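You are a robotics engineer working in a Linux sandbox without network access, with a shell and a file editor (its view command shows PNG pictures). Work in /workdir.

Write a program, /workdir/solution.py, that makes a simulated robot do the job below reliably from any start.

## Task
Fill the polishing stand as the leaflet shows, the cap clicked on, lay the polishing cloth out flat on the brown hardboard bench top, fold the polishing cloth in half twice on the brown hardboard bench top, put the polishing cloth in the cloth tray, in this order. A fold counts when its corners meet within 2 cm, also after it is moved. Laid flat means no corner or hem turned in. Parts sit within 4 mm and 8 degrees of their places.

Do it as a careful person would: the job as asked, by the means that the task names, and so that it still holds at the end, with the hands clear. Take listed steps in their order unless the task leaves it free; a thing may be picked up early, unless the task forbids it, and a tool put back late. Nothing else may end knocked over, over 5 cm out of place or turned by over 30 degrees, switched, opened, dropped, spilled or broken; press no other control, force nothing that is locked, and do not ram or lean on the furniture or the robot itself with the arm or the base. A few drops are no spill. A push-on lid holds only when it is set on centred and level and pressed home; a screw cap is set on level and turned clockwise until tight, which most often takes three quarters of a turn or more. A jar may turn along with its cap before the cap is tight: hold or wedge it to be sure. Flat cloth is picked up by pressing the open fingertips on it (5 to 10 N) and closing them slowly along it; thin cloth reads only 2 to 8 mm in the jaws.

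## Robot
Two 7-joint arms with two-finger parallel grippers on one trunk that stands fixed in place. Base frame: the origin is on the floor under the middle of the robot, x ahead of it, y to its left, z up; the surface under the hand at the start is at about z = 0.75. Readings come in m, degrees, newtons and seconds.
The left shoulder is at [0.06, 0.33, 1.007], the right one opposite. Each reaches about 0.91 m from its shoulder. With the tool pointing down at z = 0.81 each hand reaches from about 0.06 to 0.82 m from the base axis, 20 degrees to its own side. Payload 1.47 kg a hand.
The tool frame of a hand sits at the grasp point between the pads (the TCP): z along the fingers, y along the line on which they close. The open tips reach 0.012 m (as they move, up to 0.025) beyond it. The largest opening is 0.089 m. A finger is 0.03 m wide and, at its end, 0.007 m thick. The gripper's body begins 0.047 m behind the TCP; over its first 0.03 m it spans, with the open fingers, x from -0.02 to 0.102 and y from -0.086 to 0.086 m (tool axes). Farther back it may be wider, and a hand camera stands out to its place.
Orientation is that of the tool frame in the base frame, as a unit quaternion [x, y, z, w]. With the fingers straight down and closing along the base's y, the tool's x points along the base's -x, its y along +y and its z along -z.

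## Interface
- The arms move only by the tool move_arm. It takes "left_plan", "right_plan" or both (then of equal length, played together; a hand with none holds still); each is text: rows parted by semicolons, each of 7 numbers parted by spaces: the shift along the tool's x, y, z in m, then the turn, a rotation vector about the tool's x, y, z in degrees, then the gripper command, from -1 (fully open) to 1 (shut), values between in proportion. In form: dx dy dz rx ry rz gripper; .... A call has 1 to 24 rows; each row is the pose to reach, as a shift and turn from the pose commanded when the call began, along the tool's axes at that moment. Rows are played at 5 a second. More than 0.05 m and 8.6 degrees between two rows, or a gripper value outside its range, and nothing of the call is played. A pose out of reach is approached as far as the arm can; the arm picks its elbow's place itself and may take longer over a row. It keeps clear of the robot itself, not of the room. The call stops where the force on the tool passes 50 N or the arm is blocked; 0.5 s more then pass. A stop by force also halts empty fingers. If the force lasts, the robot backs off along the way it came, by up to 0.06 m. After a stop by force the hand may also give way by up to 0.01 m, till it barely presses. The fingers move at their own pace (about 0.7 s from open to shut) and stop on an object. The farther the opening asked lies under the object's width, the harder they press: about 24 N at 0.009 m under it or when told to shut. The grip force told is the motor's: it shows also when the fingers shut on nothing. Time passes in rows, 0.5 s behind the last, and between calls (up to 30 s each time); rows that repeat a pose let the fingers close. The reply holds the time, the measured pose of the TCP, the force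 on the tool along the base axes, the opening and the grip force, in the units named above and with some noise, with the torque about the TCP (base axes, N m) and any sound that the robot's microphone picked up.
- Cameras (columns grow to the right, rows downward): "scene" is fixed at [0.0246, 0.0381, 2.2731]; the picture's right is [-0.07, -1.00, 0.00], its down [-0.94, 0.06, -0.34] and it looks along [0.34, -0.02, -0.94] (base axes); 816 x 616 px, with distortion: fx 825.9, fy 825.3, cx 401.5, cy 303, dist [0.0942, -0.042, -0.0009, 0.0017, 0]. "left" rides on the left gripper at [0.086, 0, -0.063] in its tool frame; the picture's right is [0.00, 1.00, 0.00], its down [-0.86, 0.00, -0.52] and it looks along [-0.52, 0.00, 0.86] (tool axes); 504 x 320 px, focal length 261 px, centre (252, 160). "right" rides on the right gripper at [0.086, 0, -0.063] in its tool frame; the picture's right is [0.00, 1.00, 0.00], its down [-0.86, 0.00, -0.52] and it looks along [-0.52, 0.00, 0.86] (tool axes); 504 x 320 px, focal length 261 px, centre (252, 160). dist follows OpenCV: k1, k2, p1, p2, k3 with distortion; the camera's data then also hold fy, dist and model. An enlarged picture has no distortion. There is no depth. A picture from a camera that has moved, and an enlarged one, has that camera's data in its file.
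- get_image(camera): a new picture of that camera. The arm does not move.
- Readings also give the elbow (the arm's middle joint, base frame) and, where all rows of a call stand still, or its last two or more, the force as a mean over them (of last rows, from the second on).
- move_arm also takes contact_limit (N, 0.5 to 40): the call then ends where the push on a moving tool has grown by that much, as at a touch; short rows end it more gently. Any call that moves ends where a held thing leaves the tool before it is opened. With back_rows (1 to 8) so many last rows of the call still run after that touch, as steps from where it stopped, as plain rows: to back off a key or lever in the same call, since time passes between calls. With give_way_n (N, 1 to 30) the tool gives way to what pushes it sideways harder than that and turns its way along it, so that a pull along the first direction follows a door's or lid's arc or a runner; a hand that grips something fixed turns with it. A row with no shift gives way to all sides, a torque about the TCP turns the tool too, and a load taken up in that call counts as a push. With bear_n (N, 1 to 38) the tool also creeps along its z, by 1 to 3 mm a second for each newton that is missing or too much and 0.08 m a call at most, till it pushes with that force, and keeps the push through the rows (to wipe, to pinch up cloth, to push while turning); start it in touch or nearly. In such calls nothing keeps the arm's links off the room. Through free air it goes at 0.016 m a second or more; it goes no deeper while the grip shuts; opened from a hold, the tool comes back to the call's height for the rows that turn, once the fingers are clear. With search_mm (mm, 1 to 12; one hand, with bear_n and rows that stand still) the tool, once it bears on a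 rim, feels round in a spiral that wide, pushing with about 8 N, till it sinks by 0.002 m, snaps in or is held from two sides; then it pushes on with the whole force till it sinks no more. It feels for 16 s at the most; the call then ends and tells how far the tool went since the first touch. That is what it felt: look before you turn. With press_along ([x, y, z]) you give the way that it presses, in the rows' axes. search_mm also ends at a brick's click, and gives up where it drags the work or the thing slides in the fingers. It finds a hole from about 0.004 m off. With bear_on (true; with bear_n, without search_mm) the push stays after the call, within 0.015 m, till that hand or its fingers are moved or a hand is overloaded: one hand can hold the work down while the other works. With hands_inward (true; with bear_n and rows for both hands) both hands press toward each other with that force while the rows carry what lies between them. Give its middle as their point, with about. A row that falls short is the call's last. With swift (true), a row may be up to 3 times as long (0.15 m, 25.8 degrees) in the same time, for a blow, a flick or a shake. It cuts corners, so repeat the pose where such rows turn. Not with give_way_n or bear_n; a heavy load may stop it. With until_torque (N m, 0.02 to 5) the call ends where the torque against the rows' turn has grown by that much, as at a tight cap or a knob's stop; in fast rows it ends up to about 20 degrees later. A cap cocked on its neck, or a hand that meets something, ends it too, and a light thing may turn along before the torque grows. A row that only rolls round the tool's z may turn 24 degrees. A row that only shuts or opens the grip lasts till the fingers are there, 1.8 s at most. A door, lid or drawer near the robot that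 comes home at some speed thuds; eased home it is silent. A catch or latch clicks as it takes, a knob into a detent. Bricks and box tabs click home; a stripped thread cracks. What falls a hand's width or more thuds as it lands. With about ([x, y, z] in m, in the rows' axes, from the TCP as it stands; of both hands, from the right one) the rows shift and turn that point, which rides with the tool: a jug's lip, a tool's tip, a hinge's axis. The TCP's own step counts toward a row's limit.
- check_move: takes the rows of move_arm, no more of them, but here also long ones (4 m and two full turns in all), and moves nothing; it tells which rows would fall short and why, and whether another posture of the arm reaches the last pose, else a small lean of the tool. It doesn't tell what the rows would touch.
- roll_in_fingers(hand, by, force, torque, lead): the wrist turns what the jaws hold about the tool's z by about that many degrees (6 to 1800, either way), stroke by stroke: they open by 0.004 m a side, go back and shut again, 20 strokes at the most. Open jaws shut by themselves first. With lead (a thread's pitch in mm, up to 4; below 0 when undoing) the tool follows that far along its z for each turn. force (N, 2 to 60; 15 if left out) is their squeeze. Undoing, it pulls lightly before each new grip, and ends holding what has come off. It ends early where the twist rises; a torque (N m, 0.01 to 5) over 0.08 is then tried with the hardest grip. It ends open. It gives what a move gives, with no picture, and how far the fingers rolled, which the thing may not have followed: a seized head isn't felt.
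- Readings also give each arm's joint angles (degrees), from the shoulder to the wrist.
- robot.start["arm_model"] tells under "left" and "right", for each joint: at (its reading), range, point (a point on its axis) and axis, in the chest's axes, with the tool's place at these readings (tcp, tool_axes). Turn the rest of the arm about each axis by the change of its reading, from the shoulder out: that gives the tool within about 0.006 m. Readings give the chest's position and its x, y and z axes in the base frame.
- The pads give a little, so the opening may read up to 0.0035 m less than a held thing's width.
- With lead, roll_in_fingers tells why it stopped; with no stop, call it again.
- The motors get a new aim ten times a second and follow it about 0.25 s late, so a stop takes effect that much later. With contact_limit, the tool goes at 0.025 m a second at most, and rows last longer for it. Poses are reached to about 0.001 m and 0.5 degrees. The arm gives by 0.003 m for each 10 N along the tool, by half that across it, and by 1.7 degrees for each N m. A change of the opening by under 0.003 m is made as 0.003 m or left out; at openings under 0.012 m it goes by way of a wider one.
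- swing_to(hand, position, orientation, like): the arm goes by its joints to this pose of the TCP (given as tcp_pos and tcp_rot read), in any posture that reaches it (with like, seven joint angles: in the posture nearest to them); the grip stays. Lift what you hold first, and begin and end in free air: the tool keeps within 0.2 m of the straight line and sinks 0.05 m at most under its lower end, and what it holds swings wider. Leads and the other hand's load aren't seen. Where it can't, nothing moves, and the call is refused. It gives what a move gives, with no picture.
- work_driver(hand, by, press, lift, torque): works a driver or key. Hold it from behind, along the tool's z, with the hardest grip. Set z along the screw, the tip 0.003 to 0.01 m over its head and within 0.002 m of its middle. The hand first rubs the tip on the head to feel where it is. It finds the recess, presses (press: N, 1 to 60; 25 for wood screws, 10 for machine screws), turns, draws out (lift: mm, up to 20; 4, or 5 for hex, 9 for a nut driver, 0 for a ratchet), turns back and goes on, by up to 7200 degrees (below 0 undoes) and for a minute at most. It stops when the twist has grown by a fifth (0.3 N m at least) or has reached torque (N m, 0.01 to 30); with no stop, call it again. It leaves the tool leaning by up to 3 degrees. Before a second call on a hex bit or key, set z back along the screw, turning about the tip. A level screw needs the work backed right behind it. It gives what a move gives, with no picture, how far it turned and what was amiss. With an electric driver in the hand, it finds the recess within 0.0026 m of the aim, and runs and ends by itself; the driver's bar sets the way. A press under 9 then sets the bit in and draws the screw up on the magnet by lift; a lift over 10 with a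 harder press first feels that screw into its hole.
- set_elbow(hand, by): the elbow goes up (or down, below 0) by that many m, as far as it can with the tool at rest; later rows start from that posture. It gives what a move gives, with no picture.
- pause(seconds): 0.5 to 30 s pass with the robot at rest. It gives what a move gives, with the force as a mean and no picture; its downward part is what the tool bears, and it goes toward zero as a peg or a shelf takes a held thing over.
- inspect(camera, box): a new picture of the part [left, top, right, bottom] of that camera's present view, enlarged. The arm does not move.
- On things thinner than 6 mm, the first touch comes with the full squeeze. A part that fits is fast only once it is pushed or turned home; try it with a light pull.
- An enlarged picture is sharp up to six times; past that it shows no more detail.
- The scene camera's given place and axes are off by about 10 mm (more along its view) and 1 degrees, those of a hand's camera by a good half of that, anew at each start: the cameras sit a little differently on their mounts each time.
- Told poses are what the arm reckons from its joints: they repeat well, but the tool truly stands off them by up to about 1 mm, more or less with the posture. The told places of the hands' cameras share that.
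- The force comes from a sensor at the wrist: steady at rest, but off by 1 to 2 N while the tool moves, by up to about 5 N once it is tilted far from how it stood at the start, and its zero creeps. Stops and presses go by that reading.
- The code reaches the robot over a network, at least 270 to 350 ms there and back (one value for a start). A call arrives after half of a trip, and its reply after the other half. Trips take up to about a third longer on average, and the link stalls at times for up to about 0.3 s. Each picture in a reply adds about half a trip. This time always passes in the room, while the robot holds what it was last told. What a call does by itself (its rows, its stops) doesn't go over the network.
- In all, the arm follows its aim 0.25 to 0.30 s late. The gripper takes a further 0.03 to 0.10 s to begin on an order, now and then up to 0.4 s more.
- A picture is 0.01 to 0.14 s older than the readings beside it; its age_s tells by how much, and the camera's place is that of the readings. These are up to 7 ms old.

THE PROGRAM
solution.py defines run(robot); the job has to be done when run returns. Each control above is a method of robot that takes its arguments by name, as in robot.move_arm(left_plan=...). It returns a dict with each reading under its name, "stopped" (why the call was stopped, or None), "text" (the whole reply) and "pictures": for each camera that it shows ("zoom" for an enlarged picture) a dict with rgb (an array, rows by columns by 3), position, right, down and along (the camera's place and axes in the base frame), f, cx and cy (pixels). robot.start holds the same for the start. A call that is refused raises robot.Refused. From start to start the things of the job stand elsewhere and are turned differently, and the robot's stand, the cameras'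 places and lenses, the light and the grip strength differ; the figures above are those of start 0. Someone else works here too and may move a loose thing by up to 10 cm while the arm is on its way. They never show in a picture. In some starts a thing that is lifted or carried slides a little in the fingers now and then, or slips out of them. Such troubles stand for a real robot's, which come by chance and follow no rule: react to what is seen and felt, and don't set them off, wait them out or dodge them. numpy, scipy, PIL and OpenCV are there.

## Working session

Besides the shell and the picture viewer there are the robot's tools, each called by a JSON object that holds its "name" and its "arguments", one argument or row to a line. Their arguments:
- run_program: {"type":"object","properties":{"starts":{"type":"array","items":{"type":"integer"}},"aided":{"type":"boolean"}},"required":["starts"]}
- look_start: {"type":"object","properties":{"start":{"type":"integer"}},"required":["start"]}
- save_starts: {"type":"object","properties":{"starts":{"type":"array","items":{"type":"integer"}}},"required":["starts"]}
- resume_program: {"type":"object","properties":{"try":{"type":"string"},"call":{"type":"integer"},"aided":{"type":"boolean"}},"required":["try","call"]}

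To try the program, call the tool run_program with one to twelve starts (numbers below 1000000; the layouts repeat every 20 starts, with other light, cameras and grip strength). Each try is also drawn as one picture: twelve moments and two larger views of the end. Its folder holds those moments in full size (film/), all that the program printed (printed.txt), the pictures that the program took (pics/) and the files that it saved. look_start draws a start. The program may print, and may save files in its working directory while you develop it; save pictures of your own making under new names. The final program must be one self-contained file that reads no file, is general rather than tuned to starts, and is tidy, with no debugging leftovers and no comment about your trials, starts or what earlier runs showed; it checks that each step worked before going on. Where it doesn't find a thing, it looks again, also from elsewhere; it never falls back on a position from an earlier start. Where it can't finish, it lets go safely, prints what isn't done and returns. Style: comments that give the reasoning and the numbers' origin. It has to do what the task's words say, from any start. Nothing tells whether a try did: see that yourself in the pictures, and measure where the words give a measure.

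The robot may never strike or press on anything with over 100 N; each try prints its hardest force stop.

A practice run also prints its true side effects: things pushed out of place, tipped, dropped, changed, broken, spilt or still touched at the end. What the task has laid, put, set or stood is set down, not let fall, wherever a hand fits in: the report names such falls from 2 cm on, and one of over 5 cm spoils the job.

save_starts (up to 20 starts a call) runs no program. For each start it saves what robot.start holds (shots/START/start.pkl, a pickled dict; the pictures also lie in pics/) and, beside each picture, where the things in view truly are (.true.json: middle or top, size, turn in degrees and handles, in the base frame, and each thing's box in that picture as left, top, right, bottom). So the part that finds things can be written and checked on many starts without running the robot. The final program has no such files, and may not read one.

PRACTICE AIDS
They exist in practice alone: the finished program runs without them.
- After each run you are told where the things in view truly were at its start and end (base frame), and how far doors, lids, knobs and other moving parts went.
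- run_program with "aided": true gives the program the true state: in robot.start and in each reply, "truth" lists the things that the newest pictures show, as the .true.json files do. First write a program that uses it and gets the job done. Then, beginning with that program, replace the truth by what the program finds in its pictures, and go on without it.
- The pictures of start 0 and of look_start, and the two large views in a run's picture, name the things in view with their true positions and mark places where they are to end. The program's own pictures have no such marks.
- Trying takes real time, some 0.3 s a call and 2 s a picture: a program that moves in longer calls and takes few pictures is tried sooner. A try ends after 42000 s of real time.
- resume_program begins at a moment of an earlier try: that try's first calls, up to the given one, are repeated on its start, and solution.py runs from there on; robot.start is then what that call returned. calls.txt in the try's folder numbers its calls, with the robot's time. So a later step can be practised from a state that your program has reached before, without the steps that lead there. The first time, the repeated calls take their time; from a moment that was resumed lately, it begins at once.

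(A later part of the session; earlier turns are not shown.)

```bash
cd /workdir; ls; wc -l src/*.py exp/*.py dev/*.py; ls runs
```

```text
dev
exp
pics
runs
shots
solution.py
src
start0
v
   402 src/10_motion.py
   295 src/20_camera.py
   236 src/30_shapes.py
    63 src/35_bench.py
   358 src/40_kit.py
   112 src/50_outline.py
   146 src/60_hands.py
   435 src/70_cloth.py
    11 exp/a1.py
   166 exp/c1.py
   112 exp/c2.py
    43 exp/e1.py
    30 exp/e2.py
    24 exp/e3.py
    32 exp/e4.py
    41 exp/e5.py
    22 exp/lib1.py
    89 exp/lib2.py
    52 exp/lib3.py
    24 exp/lib4.py
    19 exp/r1.py
    22 exp/r2.py
    29 exp/r3.py
    10 dev/build.py
    62 dev/debug.py
    27 dev/fake.py
    52 dev/fake2.py
    19 dev/kin.py
    10 dev/load.py
    15 dev/mont.py
    15 dev/state.py
    29 dev/t_cal.py
    33 dev/t_col.py
    16 dev/t_ears.py
    17 dev/t_geo.py
    41 dev/t_geo2.py
    11 dev/t_grip.py
    28 dev/t_hold.py
    15 dev/t_ov.py
    18 dev/t_pairs.py
    32 dev/t_parts.py
    10 dev/t_reach.py
    18 dev/t_room.py
    13 dev/t_x.py
  3254 total
002_start3
003_start3
004_start13
005_start1
005_start13
005_start18
005_start4
006_start13
006_start19
006_start4
007_start0
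007_start1
007_start10
007_start15
007_start17
007_start2
007_start3
007_start5
007_start6
007_start8
008_start0
008_start1
008_start15
008_start17
008_start2
008_start3
008_start4
008_start5
008_start6
008_start7
008_start8
008_start9
009_start0
009_start1
009_start10
009_start11
009_start12
009_start2
009_start4
009_start5
009_start6
009_start7
009_start8
009_start9
010_start0
010_start1
010_start10
010_start11
010_start12
010_start2
010_start4
010_start5
010_start6
010_start7
010_start8
010_start9
011_start0
011_start1
011_start13
011_start15
011_start18
011_start2
011_start3
011_start4
011_start6
011_start7
011_start8
011_start9
012_start4
013_start4
014_start4
015_start4
016_start4
```

```bash
cd /workdir; cat src/00*.py src/10_motion.py
```

```text
import copy
import itertools
import math
import re
from functools import cached_property

import cv2
import numpy as np
from scipy import ndimage, optimize, spatial
from scipy.spatial.transform import Rotation

# ----------------------------------------------------------------------------
# Motion
# ----------------------------------------------------------------------------

OPEN = 0.089            # largest opening of a gripper, m
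ROW_STEP = 0.048        # just under the 0.05 m that a row may travel
ROW_TURN = 8.3          # just under the 8.6 degrees that a row may turn
MAX_ROWS = 24
CAMERA_LEAN = 31.1      # a hand camera looks this many degrees off the fingers
STRAIGHT = 40           # with the elbow bent by fewer degrees the arm is as good as straight
UP = np.array([0.0, 0.0, 1.0])


class Trouble(Exception):
    """A step did not work; the message says which."""


def tip_reach(opening):
    """How far the fingertips stand beyond the TCP.

    The fingers ride on 0.055 m links, which gives the 0.012 m (open) to
    0.025 m that the robot's description states.
    """
    return math.sqrt(0.055 ** 2 - (opening / 2 - 0.009) ** 2) - 0.030


def finger_boxes(opening):
    """The fingers as boxes (low, high) in the tool frame, measured from a side view.

    A finger is 0.007 m thick over its last 0.011 m and 0.012 m up to 0.04 m
    from its tip; above that its links flare outward.
    """
    tip, half, boxes = tip_reach(opening), opening / 2, []
    for low, high, inner, outer in ((0.0, 0.011, 0.0, 0.007), (0.011, 0.040, 0.0, 0.012),
                                    (0.040, 0.047, -0.004, 0.021), (0.047, 0.054, -0.008, 0.033),
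                                    (0.054, 0.075, -0.008, 0.048)):
        for side in (-1, 1):
            y = sorted((side * (half + inner), side * (half + outer)))
            boxes.append(([-0.016, y[0], tip - high], [0.016, y[1], tip - low]))
    return boxes


def hand_boxes(opening):
    """Fingers with their links, palm, camera and wrist as boxes, from the description and side views."""
    links = min(opening / 2 + 0.048, 0.086)
    return finger_boxes(opening) + [([-0.022, -links, -0.11], [0.022, links, -0.05]),
                                    ([-0.02, -0.05, -0.077], [0.05, 0.05, -0.047]),
                                    ([0.05, -0.045, -0.115], [0.105, 0.045, -0.047]),
                                    ([-0.05, -0.055, -0.25], [0.055, 0.055, -0.077])]


def clearance(boxes, p, R, points):
    """The least distance from boxes that ride with the tool to points in the room."""
    local = (points - p) @ R
    local = local[np.abs(local[:, :2]).max(axis=1) < 0.14]
    if not len(local):
        return 0.03
    return min(np.linalg.norm(np.maximum(np.maximum(low - local, local - high), 0), axis=1).min()
               for low, high in boxes)


def lowest(boxes, p, R):
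    """The height of the lowest corner of boxes that ride with the tool."""
    return p[2] + min(np.minimum(R[2] * low, R[2] * high).sum() for low, high in boxes)


def box_corners(low, high):
    return np.array(list(itertools.product(*zip(low, high))), float)


def wrap(angle, period=360.0):
    """The equivalent of an angle in degrees that lies nearest to zero."""
    return (angle + period / 2) % period - period / 2


def heading(v):
    return math.degrees(math.atan2(v[1], v[0]))


def direction(angle):
    return np.array([math.cos(math.radians(angle)), math.sin(math.radians(angle))])


def left_of(v):
    return np.array([-v[1], v[0]])


def at(xy, z):
    return np.array([xy[0], xy[1], z], float)


def unit(v):
    return np.asarray(v, float) / max(np.linalg.norm(v), 1e-12)


def turn(axis, degrees):
    return Rotation.from_rotvec(unit(axis) * math.radians(degrees)).as_matrix()


def tool(yaw, pitch=0.0, roll=0.0):
    """Tool axes with the fingers down and the camera on the side `yaw`.

    A positive pitch swings the fingertips toward the camera's side, so that
    the camera looks straight down at CAMERA_LEAN; roll swings them along y.
    """
    c, s = direction(yaw)
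    down = np.array([[c, s, 0.0], [s, -c, 0.0], [0.0, 0.0, -1.0]])
    return down @ turn([0, 1, 0], pitch) @ turn([1, 0, 0], roll)


def frame(p, R=None):
    T = np.eye(4)
    T[:3, 3] = p
    if R is not None:
        T[:3, :3] = R
    return T


def moved(T, points):
    return np.asarray(points, float) @ T[:3, :3].T + T[:3, 3]


def rotvec(matrix):
    return np.degrees(Rotation.from_matrix(matrix).as_rotvec())


class Arm:
    """What is known of one arm: its last readings and its kinematics."""

    def __init__(self, name, model, chest):
        self.name = name
        self.model = model
        self.chest = chest
        self.shoulder = (chest + model["point"][0])[:2]
        self.limits = np.array(model["range"])
        self.grip = OPEN                   # the opening last asked for
        self.mount = np.zeros(6)           # correction of the camera's told pose
        self.bench = None                  # the bench's colour in this camera

    def read(self, reply):
        key = self.name + "_"
        if key + "tcp_pos" not in reply:
            return
        self.p = np.array(reply[key + "tcp_pos"], float)
        self.R = Rotation.from_quat(reply[key + "tcp_rot"]).as_matrix()
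        self.force = np.array(reply[key + "wrist_force"], float)
        self.width = float(reply[key + "width"])
        self.joints = np.array(reply[key + "joint angles"], float)

    @property
    def pose(self):
        return frame(self.p, self.R)

    @property
    def tip(self):
        return self.p + tip_reach(self.width) * self.R[:, 2]

    def near(self, p, R):
        return np.linalg.norm(p - self.p) < ROW_STEP and np.linalg.norm(rotvec(self.R.T @ R)) < ROW_TURN

    def azimuth(self, xy):
        return heading(np.asarray(xy)[:2] - self.shoulder)

    def twist(self, p, R):
        """How far the camera's side is turned from the outward direction; the last joint ends near 180."""
        return wrap(heading(R[:, 0]) - self.azimuth(p))

    def reaches(self, p, R):
        return abs(self.twist(p, R)) < 150 and self.posture(p, R) is not None

    def leaning(self, tip, R, opening=0.0, most=60):
        """The pose that brings the fingertips to `tip`, leaning from R no more than reach calls for."""
        axis = at(direction(self.azimuth(tip) - 90), 0)
        sense = 1 if np.linalg.norm(tip[:2] - self.shoulder) > 0.4 else -1
        for lean in range(0, most + 1, 3):
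            axes = turn(axis, sense * lean) @ R
            p = tip - tip_reach(opening) * axes[:, 2]
            q = self.posture(p, axes)
            if q is not None and q[3] > STRAIGHT:
                break
        return p, axes

    def spheres(self, p, R, opening):
        """Middles and radii of spheres that cover the arm and hand at a pose; None if it is out of reach."""
        q = self.posture(p, R)
        if q is None:
            return None
        _, _, points, axes = self.forward(q)
        shoulder, elbow, wrist = points[1], points[3], points[4]
        forearm = wrist + axes[4] * ((elbow - wrist) @ axes[4])
        hand = moved(frame(p, R), [[0, 0, -0.25], [0, 0, -0.07], [0.05, 0, -0.09], [0.086, 0, -0.07],
                                   [0, opening / 2 + 0.02, -0.045], [0, -opening / 2 - 0.02, -0.045],
                                   [0, opening / 2, 0], [0, -opening / 2, 0]])
        links = ((shoulder, elbow, 0.07), (forearm, wrist, 0.055), (wrist, hand[0], 0.055), (hand[0], hand[1], 0.047),
                 (hand[2], hand[3], 0.033), (hand[4], hand[5], 0.028), (hand[6], hand[7], 0.019))
        return np.concatenate([np.c_[np.linspace(a, b, 8), np.full(8, radius)] for a, b, radius in links])

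    def route(self, p, R, spacing=0.09, least=1):
        """Poses on the way to a goal that neither wind up the wrist nor graze the shoulder."""
        twists = self.twist(self.p, self.R), self.twist(p, R)
        leans = [turn(UP, -heading(axes[:, 0])) @ axes for axes in (self.R, R)]
        lean = Rotation.from_matrix(leans[0].T @ leans[1]).as_rotvec()
        # Six degrees of turn count like 0.01 m of way.
        turning = abs(twists[1] - twists[0]) + np.degrees(np.linalg.norm(lean))
        count = max(least, math.ceil(max(np.linalg.norm(p - self.p), turning / 600) / spacing))
        nearest = min(0.24, *(np.linalg.norm(end[:2] - self.shoulder) for end in (self.p, p)))
        poses = []
        for s in np.arange(1, count + 1) / count:
            place = self.p + s * (p - self.p)
            out = place[:2] - self.shoulder
            place[:2] = self.shoulder + unit(out) * max(np.linalg.norm(out), nearest)
            yaw = self.azimuth(place) + twists[0] + s * (twists[1] - twists[0])
            poses.append((place, turn(UP, yaw) @ leans[0] @ Rotation.from_rotvec(s * lean).as_matrix()))
        return poses

    def forward(self, joints):
        """Tool place and axes, and each joint's point and axis, at these angles."""
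        R, t, points, axes = np.eye(3), np.zeros(3), [], []
        for q, q0, point, axis in zip(joints, self.model["at"], self.model["point"], self.model["axis"]):
            points.append(R @ point + t + self.chest)
            axes.append(R @ unit(axis))
            step = turn(axis, q - q0)
            t = t + R @ (point - step @ point)
            R = R @ step
        return (R @ self.model["tcp"] + t + self.chest, R @ np.array(self.model["tool_axes"]).T,
                np.array(points), np.array(axes))

    def posture(self, p, R):
        """Joint angles for a pose with the elbow above the arm's plane, or None."""
        sense = np.sign(self.model["axis"][0][2])
        azimuth = self.azimuth(p)
        q = np.array([sense * azimuth, 5.0, 0.0, 100.0, 0.0, 75.0,
                      sense * wrap(azimuth - heading(R[:, 0] + 1e-3 * R[:, 2]))])
        free = [0, 1, 3, 4, 5, 6]
        for _ in range(60):
            place, axes_now, points, axes = self.forward(q)
            error = np.r_[p - place, 0.3 * np.radians(rotvec(R @ axes_now.T))]
            if np.linalg.norm(error) < 1e-3:
                inside = np.all((q > self.limits[:, 0] + 3) & (q < self.limits[:, 1] - 3))
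                return q if inside else None
            J = np.vstack([np.cross(axes, place - points).T, 0.3 * axes.T])[:, free]
            step = np.degrees(np.linalg.solve(J.T @ J + 1e-4 * np.eye(6), J.T @ error))
            q[free] += step / max(1.0, np.abs(step).max() / 20)
        return None


class Rig:
    """The robot, with moves given as poses in the base frame."""

    def __init__(self, robot):
        self.robot = robot
        start = robot.start
        chest = np.array(start["chest position"], float)
        self.left = Arm("left", start["arm_model"]["left"], chest)
        self.right = Arm("right", start["arm_model"]["right"], chest)
        self.arms = (self.left, self.right)
        self.note(start)

    def note(self, reply):
        self.reply = reply
        for arm in self.arms:
            arm.read(reply)
        return reply

    def other(self, arm):
        return self.right if arm is self.left else self.left

    def play(self, plans, onward=False, **options):
        """Play {arm: [(place, axes, opening), ...]} row by row; returns why it stopped, if it did.

        Cloth that settles in the fingers makes the robot stop as if it had
        lost its load; with `onward` the remaining rows are played after that.
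        """
        count = max(len(rows) for rows in plans.values())
        plans = {arm: rows + rows[-1:] * (count - len(rows)) for arm, rows in plans.items()}
        first, halts = 0, 0
        while first < count:
            texts, last = {}, min(first + MAX_ROWS, count)
            for arm, rows in plans.items():
                texts[arm.name + "_plan"] = "; ".join(
                    " ".join("%.5f" % x for x in (*arm.R.T @ (p - arm.p), *rotvec(arm.R.T @ R), 1 - 2 * opening / OPEN))
                    for p, R, opening in rows[first:last])
            try:
                stop = self.note(self.robot.move_arm(**texts, **options))["stopped"]
            except self.robot.Refused as refusal:
                return "refused: %s" % refusal
            row = re.search(r"row (\d+)", stop or "")
            reached = min(first + int(row.group(1)), last) if row else last
            for arm, rows in plans.items():
                arm.grip = rows[reached - 1][2]
            if stop:
                halts += 1
                if not (onward and "left the tool" in stop and halts < 6):
                    return stop
                # The arms lag behind the rows: take up the last one that is a single step away.
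                first = next((k for k in range(reached - 1, first, -1)
                              if all(arm.near(*rows[k][:2]) for arm, rows in plans.items())), first)
            elif "bear_n" not in options and any(np.linalg.norm(rows[last - 1][0] - arm.p) > 0.012
                                                 for arm, rows in plans.items()):
                log("   SHORT", re.sub(r"(left|right)_[^|]*\|", "", self.reply["text"].replace("\n", " | "))[:400])  #D
                return "fell short"
            else:
                first = last
        return None

    def follow(self, paths, step=0.04, **options):
        """Move along {arm: [(place, axes, opening), ...]}, the arms in step.

        An entry of None keeps what went before. `step` is the length of a
        row, so five times it is the speed.
        """
        last = {arm: (arm.p, arm.R, arm.grip) for arm in paths}
        plans = {arm: [] for arm in paths}
        for k in range(max(len(path) for path in paths.values())):
            goal, rows = {}, 1
            for arm, path in paths.items():
                point = path[k] if k < len(path) else (None, None, None)
                goal[arm] = [old if new is None else new for old, new in zip(last[arm], point)]
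                rows = max(rows, math.ceil(np.linalg.norm(goal[arm][0] - last[arm][0]) / min(step, ROW_STEP)),
                           math.ceil(np.linalg.norm(rotvec(last[arm][1].T @ goal[arm][1])) / (ROW_TURN - 1)))
            for arm in paths:
                (p0, R0, w0), (p1, R1, w1) = last[arm], goal[arm]
                swing = Rotation.from_matrix(R0.T @ R1).as_rotvec()
                for s in np.arange(1, rows + 1) / rows:
                    plans[arm].append((p0 + s * (p1 - p0), R0 @ Rotation.from_rotvec(s * swing).as_matrix(),
                                       w0 + s * (w1 - w0)))
                last[arm] = goal[arm]
        return self.play(plans, **options)

    def go(self, arm, p=None, R=None, width=None, step=0.04, **options):
        return self.follow({arm: [(p, R, width)]}, step, **options)

    def travel(self, goals, height=0.0, step=0.04):
        """Rise to `height` if lower, cross over and come down to {arm: (place, axes, opening)}.

        Returns what went amiss, if anything.
        """
        count = max(len(arm.route(p, R)) for arm, (p, R, _) in goals.items())
        paths = {}
        for arm, (p, R, width) in goals.items():
            top = max(height, min(arm.p[2], p[2]))
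            paths[arm] = ([(at(arm.p, max(arm.p[2], top)), None, None)]
                          + [(at(place, max(place[2], top)), axes, width) for place, axes in arm.route(p, R, least=count)]
                          + [(p, None, None)])
        stop = self.follow(paths, step)
        # Where an arm lags or has been loaded, a second, short move takes up the rest.
        if not stop and any(np.linalg.norm(arm.p - goal[0]) > 0.002 for arm, goal in goals.items()):
            stop = self.follow({arm: [goal] for arm, goal in goals.items()}, step)
        return stop

    def set_grip(self, arm, width, rows=1, **options):
        widths = np.linspace(arm.grip, width, rows + 1)[1:]
        return self.play({arm: [(arm.p, arm.R, w) for w in widths]}, **options)

    def swing(self, arm, p, R):
        """Go by the joints into the plain elbow-up posture; False if the robot refuses."""
        like = arm.posture(p, R)
        if like is None:
            return False
        try:
            self.note(self.robot.swing_to(hand=arm.name, position=[float(x) for x in p],
                                          orientation=[float(x) for x in Rotation.from_matrix(R).as_quat()],
                                          like=[float(x) for x in like]))
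        except self.robot.Refused:
            return False
        return True

    def unwind(self, arm):
        """Rows let the elbow wander; once it is far round, swing back to the plain posture up high."""
        if abs(arm.joints[2]) > 75 or abs(arm.joints[4]) > 120:
            xy = arm.shoulder + [0.36, 0.0]
            self.go(arm, at(arm.p, 1.08))
            self.go(arm, at(xy, 1.08))
            self.swing(arm, at(xy, 1.09), tool(0))

    def views_from(self, arm, poses, height):
        views = []
        for p, R in poses:
            self.travel({arm: (p, R, OPEN)}, height, ROW_STEP)
            views.append(self.look(arm))
        return views

    def pause(self, seconds=0.5):
        self.note(self.robot.pause(seconds=seconds))

    def look(self, arm):
        picture = self.robot.get_image(camera=arm.name)["pictures"][arm.name]
        view = View(picture, arm.mount, arm.width, arm.bench)
        if arm.bench is None:
            arm.bench = view.bench
        return viewcat: 'src/00*.py': No such file or directory
```

```bash
cd /workdir; cat src/20_camera.py src/35_bench.py src/50_outline.py
```

```text
# ----------------------------------------------------------------------------
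# Pictures
# ----------------------------------------------------------------------------


# The hand camera in the tool frame, from the robot's description: its place,
# and its right, down and along axes as columns.
CAMERA_PLACE = np.array([0.0865, 0.0, -0.0633])
CAMERA_AXES = np.array([[0.0, -0.856, -0.517], [1.0, 0.0, 0.0], [0.0, -0.517, 0.856]])


class View:
    """A hand camera's picture.

    `mount` corrects the camera's told pose: a shift in m and a rotation
    vector in radians, both along the camera's own axes. `bench` is the
    bench's colour as this camera showed it before, if known.
    """

    def __init__(self, picture, mount=np.zeros(6), opening=OPEN, bench=None):
        self.rgb = np.ascontiguousarray(picture["rgb"], np.uint8)
        self.f, self.centre = float(picture["f"]), np.array([picture["cx"], picture["cy"]], float)
        self.told_place = np.array(picture["position"], float)
        axes = np.array([picture["right"], picture["down"], picture["along"]], float).T
        self.told_axes = Rotation.from_matrix(axes).as_matrix()
        R = Rotation.from_matrix(self.told_axes @ CAMERA_AXES.T).as_matrix()
        self.tool = frame(self.told_place - R @ CAMERA_PLACE, R)
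        self.opening, self.masks = opening, {}
        self.bench = bench_colour(self.rgb, bench)
        self.correct(mount)

    @cached_property
    def tone(self):
        """Log ratios of red and of blue to green, and log green, each less the bench's.

        Measured against the bench they hardly change with exposure or colour cast.
        """
        rgb = cv2.GaussianBlur(self.rgb.astype(np.float32), (0, 0), 0.7)
        r, g, b = cv2.split(np.log((rgb + 6) / (self.bench + 6)))
        return np.dstack([r - g, b - g, g])

    def mask(self, colour):
        if colour not in self.masks:
            self.masks[colour] = self.classify(colour)
        return self.masks[colour]

    def classify(self, colour):
        """1.0 where the picture has this colour; the bounds lie between the things' measured tones."""
        r, b, g = cv2.split(self.tone)
        yellowness = -(r + b)
        # In full sun red and green clip, and yellow shows only as a lack of blue.
        lit = self.rgb[..., :2].min(axis=2).astype(np.float32)
        pale = (lit > 240) * np.clip((lit - self.rgb[..., 2] - 12) / 30, 0, 1)
        rules = {
            "bench": lambda: (np.hypot(r - 0.03, b + 0.02) < 0.14) & (yellowness < 0.1) & (g > -0.9) & (g < 0.3),
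            "brown": lambda: (r > 0.11 - 0.1 * np.minimum(g, 0)) & (b > -0.11 - 0.85 * r),
            "white": lambda: (r < -0.12) & (b > 0.02) & (b < 0.36) & (yellowness < 0.2) & (g > -0.3),
            "green": lambda: (r < -0.52) & (b < 0.08),
            "blue": lambda: (r < -0.5) & (b > 0.22) & (yellowness > 0.03),
            "navy": lambda: (b > 0.33) & (yellowness < 0.03),
            "yellow": lambda: np.maximum((yellowness > 0.33) & (r > np.interp(g, [-0.3, 0], [-0.3, -0.42])), pale),
            "wood": lambda: (yellowness > 0.1) & (yellowness < 0.36) & (b < 0.07),
            "grey": lambda: (r < -0.15) & (b > 0.12) & (np.abs(yellowness) < 0.15) & (g < 0.25),
        }
        return rules[colour]().astype(np.float32)

    @cached_property
    def clear(self):
        """1.0 where the hand's own fingers do not hide the scene."""
        clear = np.ones(self.rgb.shape[:2], np.float32)
        for low, high in finger_boxes(self.opening):
            self.fill(clear, moved(self.tool, box_corners(low, high)), 0.0)
        return cv2.erode(clear, np.ones((5, 5), np.uint8))

    def without(self, things):
        """A copy in which all that these things cover counts as unseen."""
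        view = copy.copy(self)
        view.clear = self.clear.copy()
        for thing in things:
            if np.all((moved(thing.T, thing.shape.points) - self.place) @ self.axes[:, 2] > 0.01):
                view.clear *= 1 - cv2.dilate(thing.shape.silhouette(self, thing.T), np.ones((3, 3), np.uint8))
        return view

    def fill(self, image, points, value):
        """Paint the convex outline of points in space."""
        pixels = np.clip(self.project(points), -5000, 5000)
        cv2.fillConvexPoly(image, cv2.convexHull(np.round(pixels * 8).astype(np.int32)), value, shift=3)
        return image

    def correct(self, mount):
        self.place = self.told_place + self.told_axes @ mount[:3]
        self.axes = self.told_axes @ Rotation.from_rotvec(mount[3:6]).as_matrix()

    def project(self, points):
        """Pixel indices of points; the told centre counts from the first pixel's corner."""
        local = (np.asarray(points, float) - self.place) @ self.axes
        return self.f * local[..., :2] / np.maximum(local[..., 2:], 1e-4) + self.centre - 0.5

    def rays(self, pixels):
        flat = (np.asarray(pixels, float) + 0.5 - self.centre) / self.f
        return np.concatenate([flat, np.ones_like(flat[..., :1])], -1) @ self.axes.T

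    def on_plane(self, pixels, z):
        rays = self.rays(pixels)
        return self.place + rays * ((z - self.place[2]) / np.minimum(rays[..., 2:], -1e-3))

    def sees(self, points, margin=2):
        """Which points are in the picture and not behind a finger."""
        uv = self.project(points)
        rows, columns = self.rgb.shape[:2]
        inside = ((uv[..., 0] >= margin) & (uv[..., 0] <= columns - 1 - margin)
                  & (uv[..., 1] >= margin) & (uv[..., 1] <= rows - 1 - margin))
        u, v = np.moveaxis(np.where(inside[..., None], uv, 0).round().astype(int), -1, 0)
        return inside & (self.clear[v, u] > 0)

    def sample(self, image, points):
        """Values of `image` where a 2-D array of points appears."""
        uv = self.project(points).astype(np.float32)
        return cv2.remap(image, uv[..., 0], uv[..., 1], cv2.INTER_LINEAR, borderMode=cv2.BORDER_CONSTANT)


class Chart:
    """A raster on a level plane: rows run along the base's x, columns along y."""

    def __init__(self, low, high, cell):
        self.low, self.cell = np.array(low, float), cell
        self.shape = tuple(np.ceil((np.array(high) - self.low) / cell).astype(int) + 1)

    def points(self, z):
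        i, j = np.indices(self.shape)
        return np.stack([self.low[0] + i * self.cell, self.low[1] + j * self.cell, np.full(self.shape, z)], -1)

    def place(self, pixels):
        """Base x, y of OpenCV's (column, row) pairs."""
        return self.low + np.asarray(pixels, float)[..., ::-1] * self.cell

    def pixel(self, xy):
        return ((np.asarray(xy, float)[..., :2] - self.low) / self.cell)[..., ::-1]

    def lookup(self, image, xy):
        index = self.pixel(xy)[..., ::-1]
        return ndimage.map_coordinates(image, np.moveaxis(index, -1, 0), order=1, mode="nearest")


def camera_pose(place, yaw, pitch=CAMERA_LEAN):
    """The tool pose that puts the hand's camera at `place`."""
    R = tool(yaw, pitch)
    return np.asarray(place, float) - R @ CAMERA_PLACE, R


def aimed_pose(target, yaw, pitch, distance):
    """The tool pose from which the hand's camera looks straight at `target`."""
    return camera_pose(target - distance * tool(yaw, pitch) @ CAMERA_AXES[:, 2], yaw, pitch)


def bench_colour(image, known=None):
    """The bench's colour in a picture: the commonest reddish brown, or the one like `known`."""
    rgb = image[::4, ::4].reshape(-1, 3).astype(np.float32) + 1
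    red, blue = np.log(rgb[:, 0] / rgb[:, 1]), np.log(rgb[:, 2] / rgb[:, 1])
    brown = (red > 0.15) & (red < 0.6) & (blue > -0.5) & (blue < 0.0) & (rgb[:, 1] > 45)
    if known is not None:
        # The wood and the cloth are yellower than the bench at any exposure.
        brown &= np.abs(red + blue - math.log(known[0] * known[2] / known[1] ** 2)) < 0.07
    if brown.sum() < 100:
        return np.array([175.0, 125.0, 100.0], np.float32) if known is None else known
    for _ in range(3):
        near = np.hypot(red - np.median(red[brown]), blue - np.median(blue[brown])) < 0.12
        brown = brown & near if (brown & near).any() else brown
    return np.median(rgb[brown], axis=0)


def bench_grain(view, chart, z):
    """The bench's mottling laid out on the chart, and where it is to be trusted."""
    tone = view.tone
    plain = cv2.erode(view.mask("bench"), np.ones((5, 5), np.uint8))
    points = chart.points(z)
    weight = (view.sample(plain, points) > 0.99).astype(np.float32)
    grey = view.sample(np.ascontiguousarray(tone[..., 2] + 0.3 * (tone[..., 0] + tone[..., 1])), points)

    def smooth(sigma):
        return (cv2.GaussianBlur(grey * weight, (0, 0), sigma)
                / np.maximum(cv2.GaussianBlur(weight, (0, 0), sigma), 1e-3))

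    # Shadows move with the arm. Their edges are far stronger than the grain.
    grain = smooth(1.0) - smooth(4.0)
    strong = np.abs(grain) > 5 * np.median(np.abs(grain[weight > 0])) + 0.01 if weight.any() else weight > 0
    weight *= 1 - cv2.dilate(strong.astype(np.uint8), np.ones((7, 7), np.uint8))
    return grain * weight, weight


def grain_matches(views, z, reach):
    """Pixels of pairs of views that show the same spot of the bench."""
    middle = np.mean([v.on_plane(v.centre, z)[:2] for v in views], axis=0)
    chart = Chart(middle - 0.3, middle + 0.3, 0.0015)
    grains = [bench_grain(v, chart, z) for v in views]
    half, matches = 18, []
    grid = range(half + reach, min(chart.shape) - half - reach, 26)
    for a in range(len(views)):
        for b in range(a + 1, len(views)):
            spots = []
            for i in grid:
                for j in grid:
                    patch = np.s_[i - half:i + half + 1, j - half:j + half + 1]
                    if min(grains[a][1][patch].mean(), grains[b][1][patch].mean()) < 0.8:
                        continue
                    around = grains[b][0][i - half - reach:i + half + reach + 1, j - half - reach:j + half + reach + 1]
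                    score = cv2.matchTemplate(around, grains[a][0][patch], cv2.TM_CCOEFF_NORMED)
                    _, best, _, (x, y) = cv2.minMaxLoc(score)
                    if best > 0.5 and 0 < x < 2 * reach and 0 < y < 2 * reach:
                        spots.append([[j, i], [j + x - reach + peak_shift(*score[y, x - 1:x + 2]),
                                               i + y - reach + peak_shift(*score[y - 1:y + 2, x])]])
            if spots:
                xy = chart.place(spots)
                points = np.dstack([xy, np.full(xy.shape[:2], z)])
                matches.append((a, b, views[a].project(points[:, 0]), views[b].project(points[:, 1])))
    return matches


def peak_shift(before, best, after):
    """Where a parabola through three samples peaks, from the middle one."""
    return 0.5 * (before - after) / min(before - 2 * best + after, -1e-9)


def fit_mount(views, z, doubt=0.01):
    """The camera's error of mounting and the bench's height, from views turned every way.

    With the right figures, all views put a spot of the bench at one place.
    Returns them with the number of matches that agree within a millimetre.
    `doubt` is by how much the given height may be off.
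    """
    x, agreed = np.zeros(7), 0
    # The shift and the turn are what the robot's description allows for.
    expected = np.r_[[0.005] * 3, [0.01] * 3, doubt]

    def misfit(x, matches):
        for v in views:
            v.correct(x)
        return np.concatenate([(views[a].on_plane(p, z + x[6]) - views[b].on_plane(q, z + x[6]))[:, :2]
                               for a, b, p, q in matches])

    for reach, scale in ((14, 0.002), (4, 0.0006)):
        matches = grain_matches(views, z + x[6], reach)
        if not matches:
            break
        x = optimize.least_squares(lambda x: np.r_[misfit(x, matches).ravel() / scale, x / expected],
                                   x, loss="cauchy", x_scale=expected).x
        agreed = int((np.linalg.norm(misfit(x, matches), axis=1) < 0.001).sum())
    return x[:6], z + x[6], agreed


def polyline(corners, spacing, closed=True):
    """Points along straight edges, clear of the corners, and their directions."""
    corners = np.asarray(corners, float)
    points, tangents = [], []
    for a, b in zip(corners, np.roll(corners, -1, axis=0) if closed else corners[1:]):
        count = max(1, round(np.linalg.norm(b - a) / spacing))
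        points.append(a + np.outer((np.arange(count) + 0.5) / count, b - a))
        tangents.append(np.tile(unit(b - a), (count, 1)))
    return np.concatenate(points), np.concatenate(tangents)


def circle(xy, radius, z, count=24):
    angle = np.arange(count) * 2 * np.pi / count
    return np.c_[xy[0] + radius * np.cos(angle), xy[1] + radius * np.sin(angle), np.full(count, z)]


def rectangle(xy, half_x, half_y, z):
    return np.array([[xy[0] + a * half_x, xy[1] + b * half_y, z] for a, b in ((-1, -1), (1, -1), (1, 1), (-1, 1))])


def join(edges):
    return tuple(np.concatenate(column) for column in zip(*edges))


def find_edges(view, points, tangents, reach):
    """The strongest step of colour within `reach` m across each point of a model's edge.

    Returns where it lies, the direction across it, and its strength.
    """
    pixels = view.project(points)
    along = view.project(points + 1e-4 * tangents) - pixels
    across = along[:, ::-1] * [1, -1] / np.maximum(np.linalg.norm(along, axis=1, keepdims=True), 1e-9)
    span = max(2.0, reach * view.f / np.median((points - view.place) @ view.axes[:, 2]))
    steps = np.arange(-math.ceil(2 * span) - 3, math.ceil(2 * span) + 4) / 2
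    uv = (pixels[:, None] + steps[None, :, None] * across[:, None]).astype(np.float32)
    image = cv2.GaussianBlur(view.rgb.astype(np.float32), (0, 0), 0.7)
    profile = cv2.remap(image, uv[..., 0], uv[..., 1], cv2.INTER_LINEAR, borderMode=cv2.BORDER_REPLICATE)
    slope, steps = np.linalg.norm(profile[:, 4:] - profile[:, :-4], axis=2), steps[2:-2]
    peak = (slope[:, 1:-1] >= slope[:, :-2]) & (slope[:, 1:-1] > slope[:, 2:])
    merit = peak * np.sqrt(slope[:, 1:-1]) * np.exp(-0.5 * (steps[1:-1] / span) ** 2)
    row, k = np.arange(len(points)), merit.argmax(axis=1) + 1
    before, best, after = slope[row, k - 1], slope[row, k], slope[row, k + 1]
    offset = steps[k] + 0.25 * (before - after) / np.minimum(before - 2 * best + after, -1e-6)
    strength = np.where(peak[row, k - 1], best, 0.0)
    return pixels + np.where(strength > 0, offset, 0.0)[:, None] * across, across, strength
# ----------------------------------------------------------------------------
# The bench
# ----------------------------------------------------------------------------

BENCH_HEIGHT = 0.75     # "about", says the description; calibration refines it
LEAFLET_HEIGHT = 0.27


def largest_patch(mask):
    count, labels, stats, _ = cv2.connectedComponentsWithStats(mask)
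    return (labels == 1 + stats[1:, cv2.CC_STAT_AREA].argmax()).astype(np.uint8) if count > 1 else mask


def opened(mask, cells):
    return cv2.morphologyEx(mask.astype(np.uint8), cv2.MORPH_OPEN, np.ones((cells, cells), np.uint8))


class Bench:
    """The bench top's height and outline, and the leaflet that stands on it."""

    def __init__(self):
        self.z = BENCH_HEIGHT
        self.chart = Chart([0.12, -0.7], [1.0, 0.95], 0.002)
        self.seen = np.zeros(self.chart.shape, np.uint8)
        self.top, self.inland = self.seen, None
        self.behind = np.zeros_like(self.seen)
        self.leaflet = np.zeros((0, 3))

    def add(self, views):
        """Widen the known top by what these views show of it; the top is convex."""
        self.seen = self.seen | largest_patch(opened(votes(views, "bench", self.chart, self.z) > 0.6, 9))
        if not self.seen.any():
            raise Trouble("the bench was not found")
        self.top = cv2.fillConvexPoly(np.zeros_like(self.seen), cv2.convexHull(cv2.findNonZero(self.seen)), 1)
        self.inland = cv2.distanceTransform(np.pad(self.top, 1), cv2.DIST_L2, 5)[1:-1, 1:-1] * self.chart.cell

    def margin(self, xy):
        """How far the outermost of these places is from the bench's edge."""
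        return self.chart.lookup(self.inland, np.reshape(xy, (-1, 2))).min()

    @property
    def clear(self):
        """The part of the top on which things may lie: all but the leaflet's place."""
        return self.top * (1 - self.behind)

    def find_leaflet(self, views, stand):
        """All views agree on the leaflet's white only along its foot, whence it leans back 1 in 2."""
        beyond = self.chart.points(0)[..., 0] > stand.T[0, 3] + 0.06
        white = largest_patch(opened((votes(views, "white", self.chart, self.z) > 0.6) * self.top * beyond, 5))
        # Failing that, all behind the stand is kept out of.
        foot = stand.T[:2, 3] + np.array([[0.08, -0.3], [0.08, 0.26]])
        if white.any():
            hull = self.chart.place(cv2.approxPolyDP(cv2.convexHull(cv2.findNonZero(white)), 3, True)[:, 0])
            edges = [np.array(sorted(edge, key=lambda xy: xy[1])) for edge in zip(hull, np.roll(hull, 1, axis=0))]
            edges = [edge for edge in edges if 0.35 < edge[1, 1] - edge[0, 1] < 0.46]
            foot = min(edges, key=lambda edge: edge[:, 0].sum(), default=foot)
        along = unit(foot[1] - foot[0])
        ends, back = foot + np.outer([-0.015, 0.015], along), -left_of(along)
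        log("leaflet", foot.ravel())  #D
        self.leaflet = np.array([at(xy + back * height / 2, self.z + height) for xy in np.linspace(*ends, 45)
                                 for height in np.arange(0, LEAFLET_HEIGHT, 0.01)])
        area = self.chart.pixel(np.r_[ends - 0.004 * back, ends[::-1] + back]).round().astype(np.int32)
        self.behind = cv2.fillConvexPoly(np.zeros_like(self.seen), area, 1)
# ----------------------------------------------------------------------------
# The cloth as the cameras see it
# ----------------------------------------------------------------------------

SIDE = 0.312            # of the square cloth's outline when it lies flat, m
THICKNESS = 0.002


class Corner:
    """A pointed place of the outline.

    `before` and `after` are the directions of the two edges away from it, going
    anticlockwise; `flaw` tells how unlike a true corner of the cloth it is, and
    `way` how far round the outline it lies.
    """

    def __init__(self, xy, before, after, flaw, way):
        self.xy, self.before, self.after, self.flaw, self.way = xy, before, after, flaw, way
        self.inward = unit(before + after)


class Outline:
    """The cloth's footprint: what all views agree to be yellow at the bench's level."""

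    def __init__(self, views, chart, z):
        self.chart, self.views = chart, views
        points = chart.points(z + THICKNESS)
        seen = sum(view.sample(view.clear, points) for view in views)
        other = sum(view.sample((1 - view.mask("yellow")) * view.clear, points) for view in views)
        yellow = ((seen > 0.9) & (other < 0.5 * np.maximum(1, seen - 1))).astype(np.uint8)
        yellow = cv2.morphologyEx(yellow, cv2.MORPH_CLOSE, np.ones((3, 3), np.uint8))
        contours, _ = cv2.findContours(yellow, cv2.RETR_EXTERNAL, cv2.CHAIN_APPROX_NONE)
        contour = max(contours, key=cv2.contourArea, default=np.zeros((1, 1, 2), np.int32))
        self.area = cv2.contourArea(contour) * chart.cell ** 2
        self.mask = cv2.drawContours(np.zeros_like(yellow), [contour], -1, 1, -1)
        self.points = chart.place(contour[:, 0])
        if cv2.contourArea(self.points.astype(np.float32), True) < 0:
            self.points = self.points[::-1]
        self.length = cv2.arcLength(contour, True) * chart.cell
        self.middle = chart.low + np.array(ndimage.center_of_mass(self.mask)) * chart.cell
        self.whole = bool(np.all(seen[cv2.dilate(self.mask, np.ones((5, 5), np.uint8)) > 0] > 0.9))

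    @cached_property
    def corners(self):
        """The places where two straight edges meet at about a right angle, anticlockwise."""
        way = np.r_[0, np.cumsum(np.linalg.norm(np.diff(self.points, axis=0), axis=1))]
        points = np.array([np.interp(np.arange(0, way[-1], 0.002), way, axis) for axis in self.points.T]).T
        found = []
        for k in range(len(points)):
            sides = [points[(k + sense * np.arange(3, 19)) % len(points)] for sense in (-1, 1)]
            lines = [np.linalg.svd(side - side.mean(axis=0))[2][0] for side in sides]
            before, after = [line * np.sign(line @ (side[-1] - side[0])) for line, side in zip(lines, sides)]
            angle, xy, flaw = wrap(heading(before) - heading(after)), points[k], 99.0
            if 20 < angle < 140:
                s = np.linalg.solve(np.c_[before, -after], sides[1].mean(axis=0) - sides[0].mean(axis=0))[0]
                point = sides[0].mean(axis=0) + s * before
                bent = sum(np.std((side - point) @ left_of(line)) for side, line in zip(sides, lines))
                blunt = np.linalg.norm(point - xy)
                xy, flaw = point if blunt < 0.005 else xy, abs(angle - 88) / 25 + bent / 0.002 + blunt / 0.004
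            found.append(Corner(xy, before, after, flaw, 0.002 * k))
        least = ndimage.minimum_filter1d([corner.flaw for corner in found], 21, mode="wrap")
        return [corner for corner, best in zip(found, least) if corner.flaw == best < 99]

    @cached_property
    def quad(self):
        """The four corners that span the largest area, anticlockwise."""
        hull = cv2.approxPolyDP(cv2.convexHull((1000 * self.points).astype(np.float32)), 1.5, True)[:, 0] / 1000
        fours = hull[list(itertools.combinations(range(len(hull)), 4))] if len(hull) > 3 else self.box[None]
        a, b = fours[:, 2] - fours[:, 0], fours[:, 3] - fours[:, 1]
        areas = a[:, 0] * b[:, 1] - a[:, 1] * b[:, 0]
        best = np.abs(areas).argmax()
        quad = fours[best][::1 if areas[best] > 0 else -1].astype(float)
        # The picture blunts a corner; where its edges meet is truer.
        return np.array([next((corner.xy for corner in self.corners if np.linalg.norm(corner.xy - xy) < 0.006), xy)
                         for xy in quad])

    @property
    def sides(self):
        return np.linalg.norm(self.quad - np.roll(self.quad, -1, axis=0), axis=1)

    @property
    def diagonals(self):
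        return np.linalg.norm(self.quad[:2] - self.quad[2:], axis=1)

    @property
    def waviness(self):
        """How far the outline strays from the straight lines between its four corners."""
        quad = (1000 * self.quad).astype(np.float32)
        return max(abs(cv2.pointPolygonTest(quad, (float(x), float(y)), True)) for x, y in 1000 * self.points[::3]) / 1000

    @cached_property
    def box(self):
        """The corners of the least rectangle round the outline."""
        return cv2.boxPoints(cv2.minAreaRect((1000 * self.points).astype(np.float32))).astype(float) / 1000

    def axes(self, near):
        """Middle of that rectangle, its axis nearest to a direction, and its size along and across that."""
        u, v = sorted((self.box[1] - self.box[0], self.box[2] - self.box[1]), key=lambda e: -abs(unit(e) @ near))
        return self.box.mean(axis=0), unit(u) * np.sign(u @ near), np.linalg.norm(u), np.linalg.norm(v)

    def extent(self, origin, toward):
        """How far the cloth reaches from a point on it, measured over a finger's width."""
        offsets = self.points - origin
        return (offsets[np.abs(offsets @ left_of(toward)) < 0.015] @ toward).max(initial=0.0)

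    def differs(self, view, xy, z):
        """The shares of the cloth and of the bare bench round a place that a new view shows otherwise."""
        offsets = np.stack(np.mgrid[-0.06:0.061:0.003, -0.06:0.061:0.003], -1)
        points = np.dstack([xy + offsets, np.full(offsets.shape[:2], z + THICKNESS)])
        was, now = self.chart.lookup(self.mask, points[..., :2]) > 0.5, view.sample(view.mask("yellow"), points) > 0.5
        seen = view.sees(points)
        return (seen & was & ~now).sum() / max(seen.sum(), 1), (seen & ~was & now).sum() / max(seen.sum(), 1)
```

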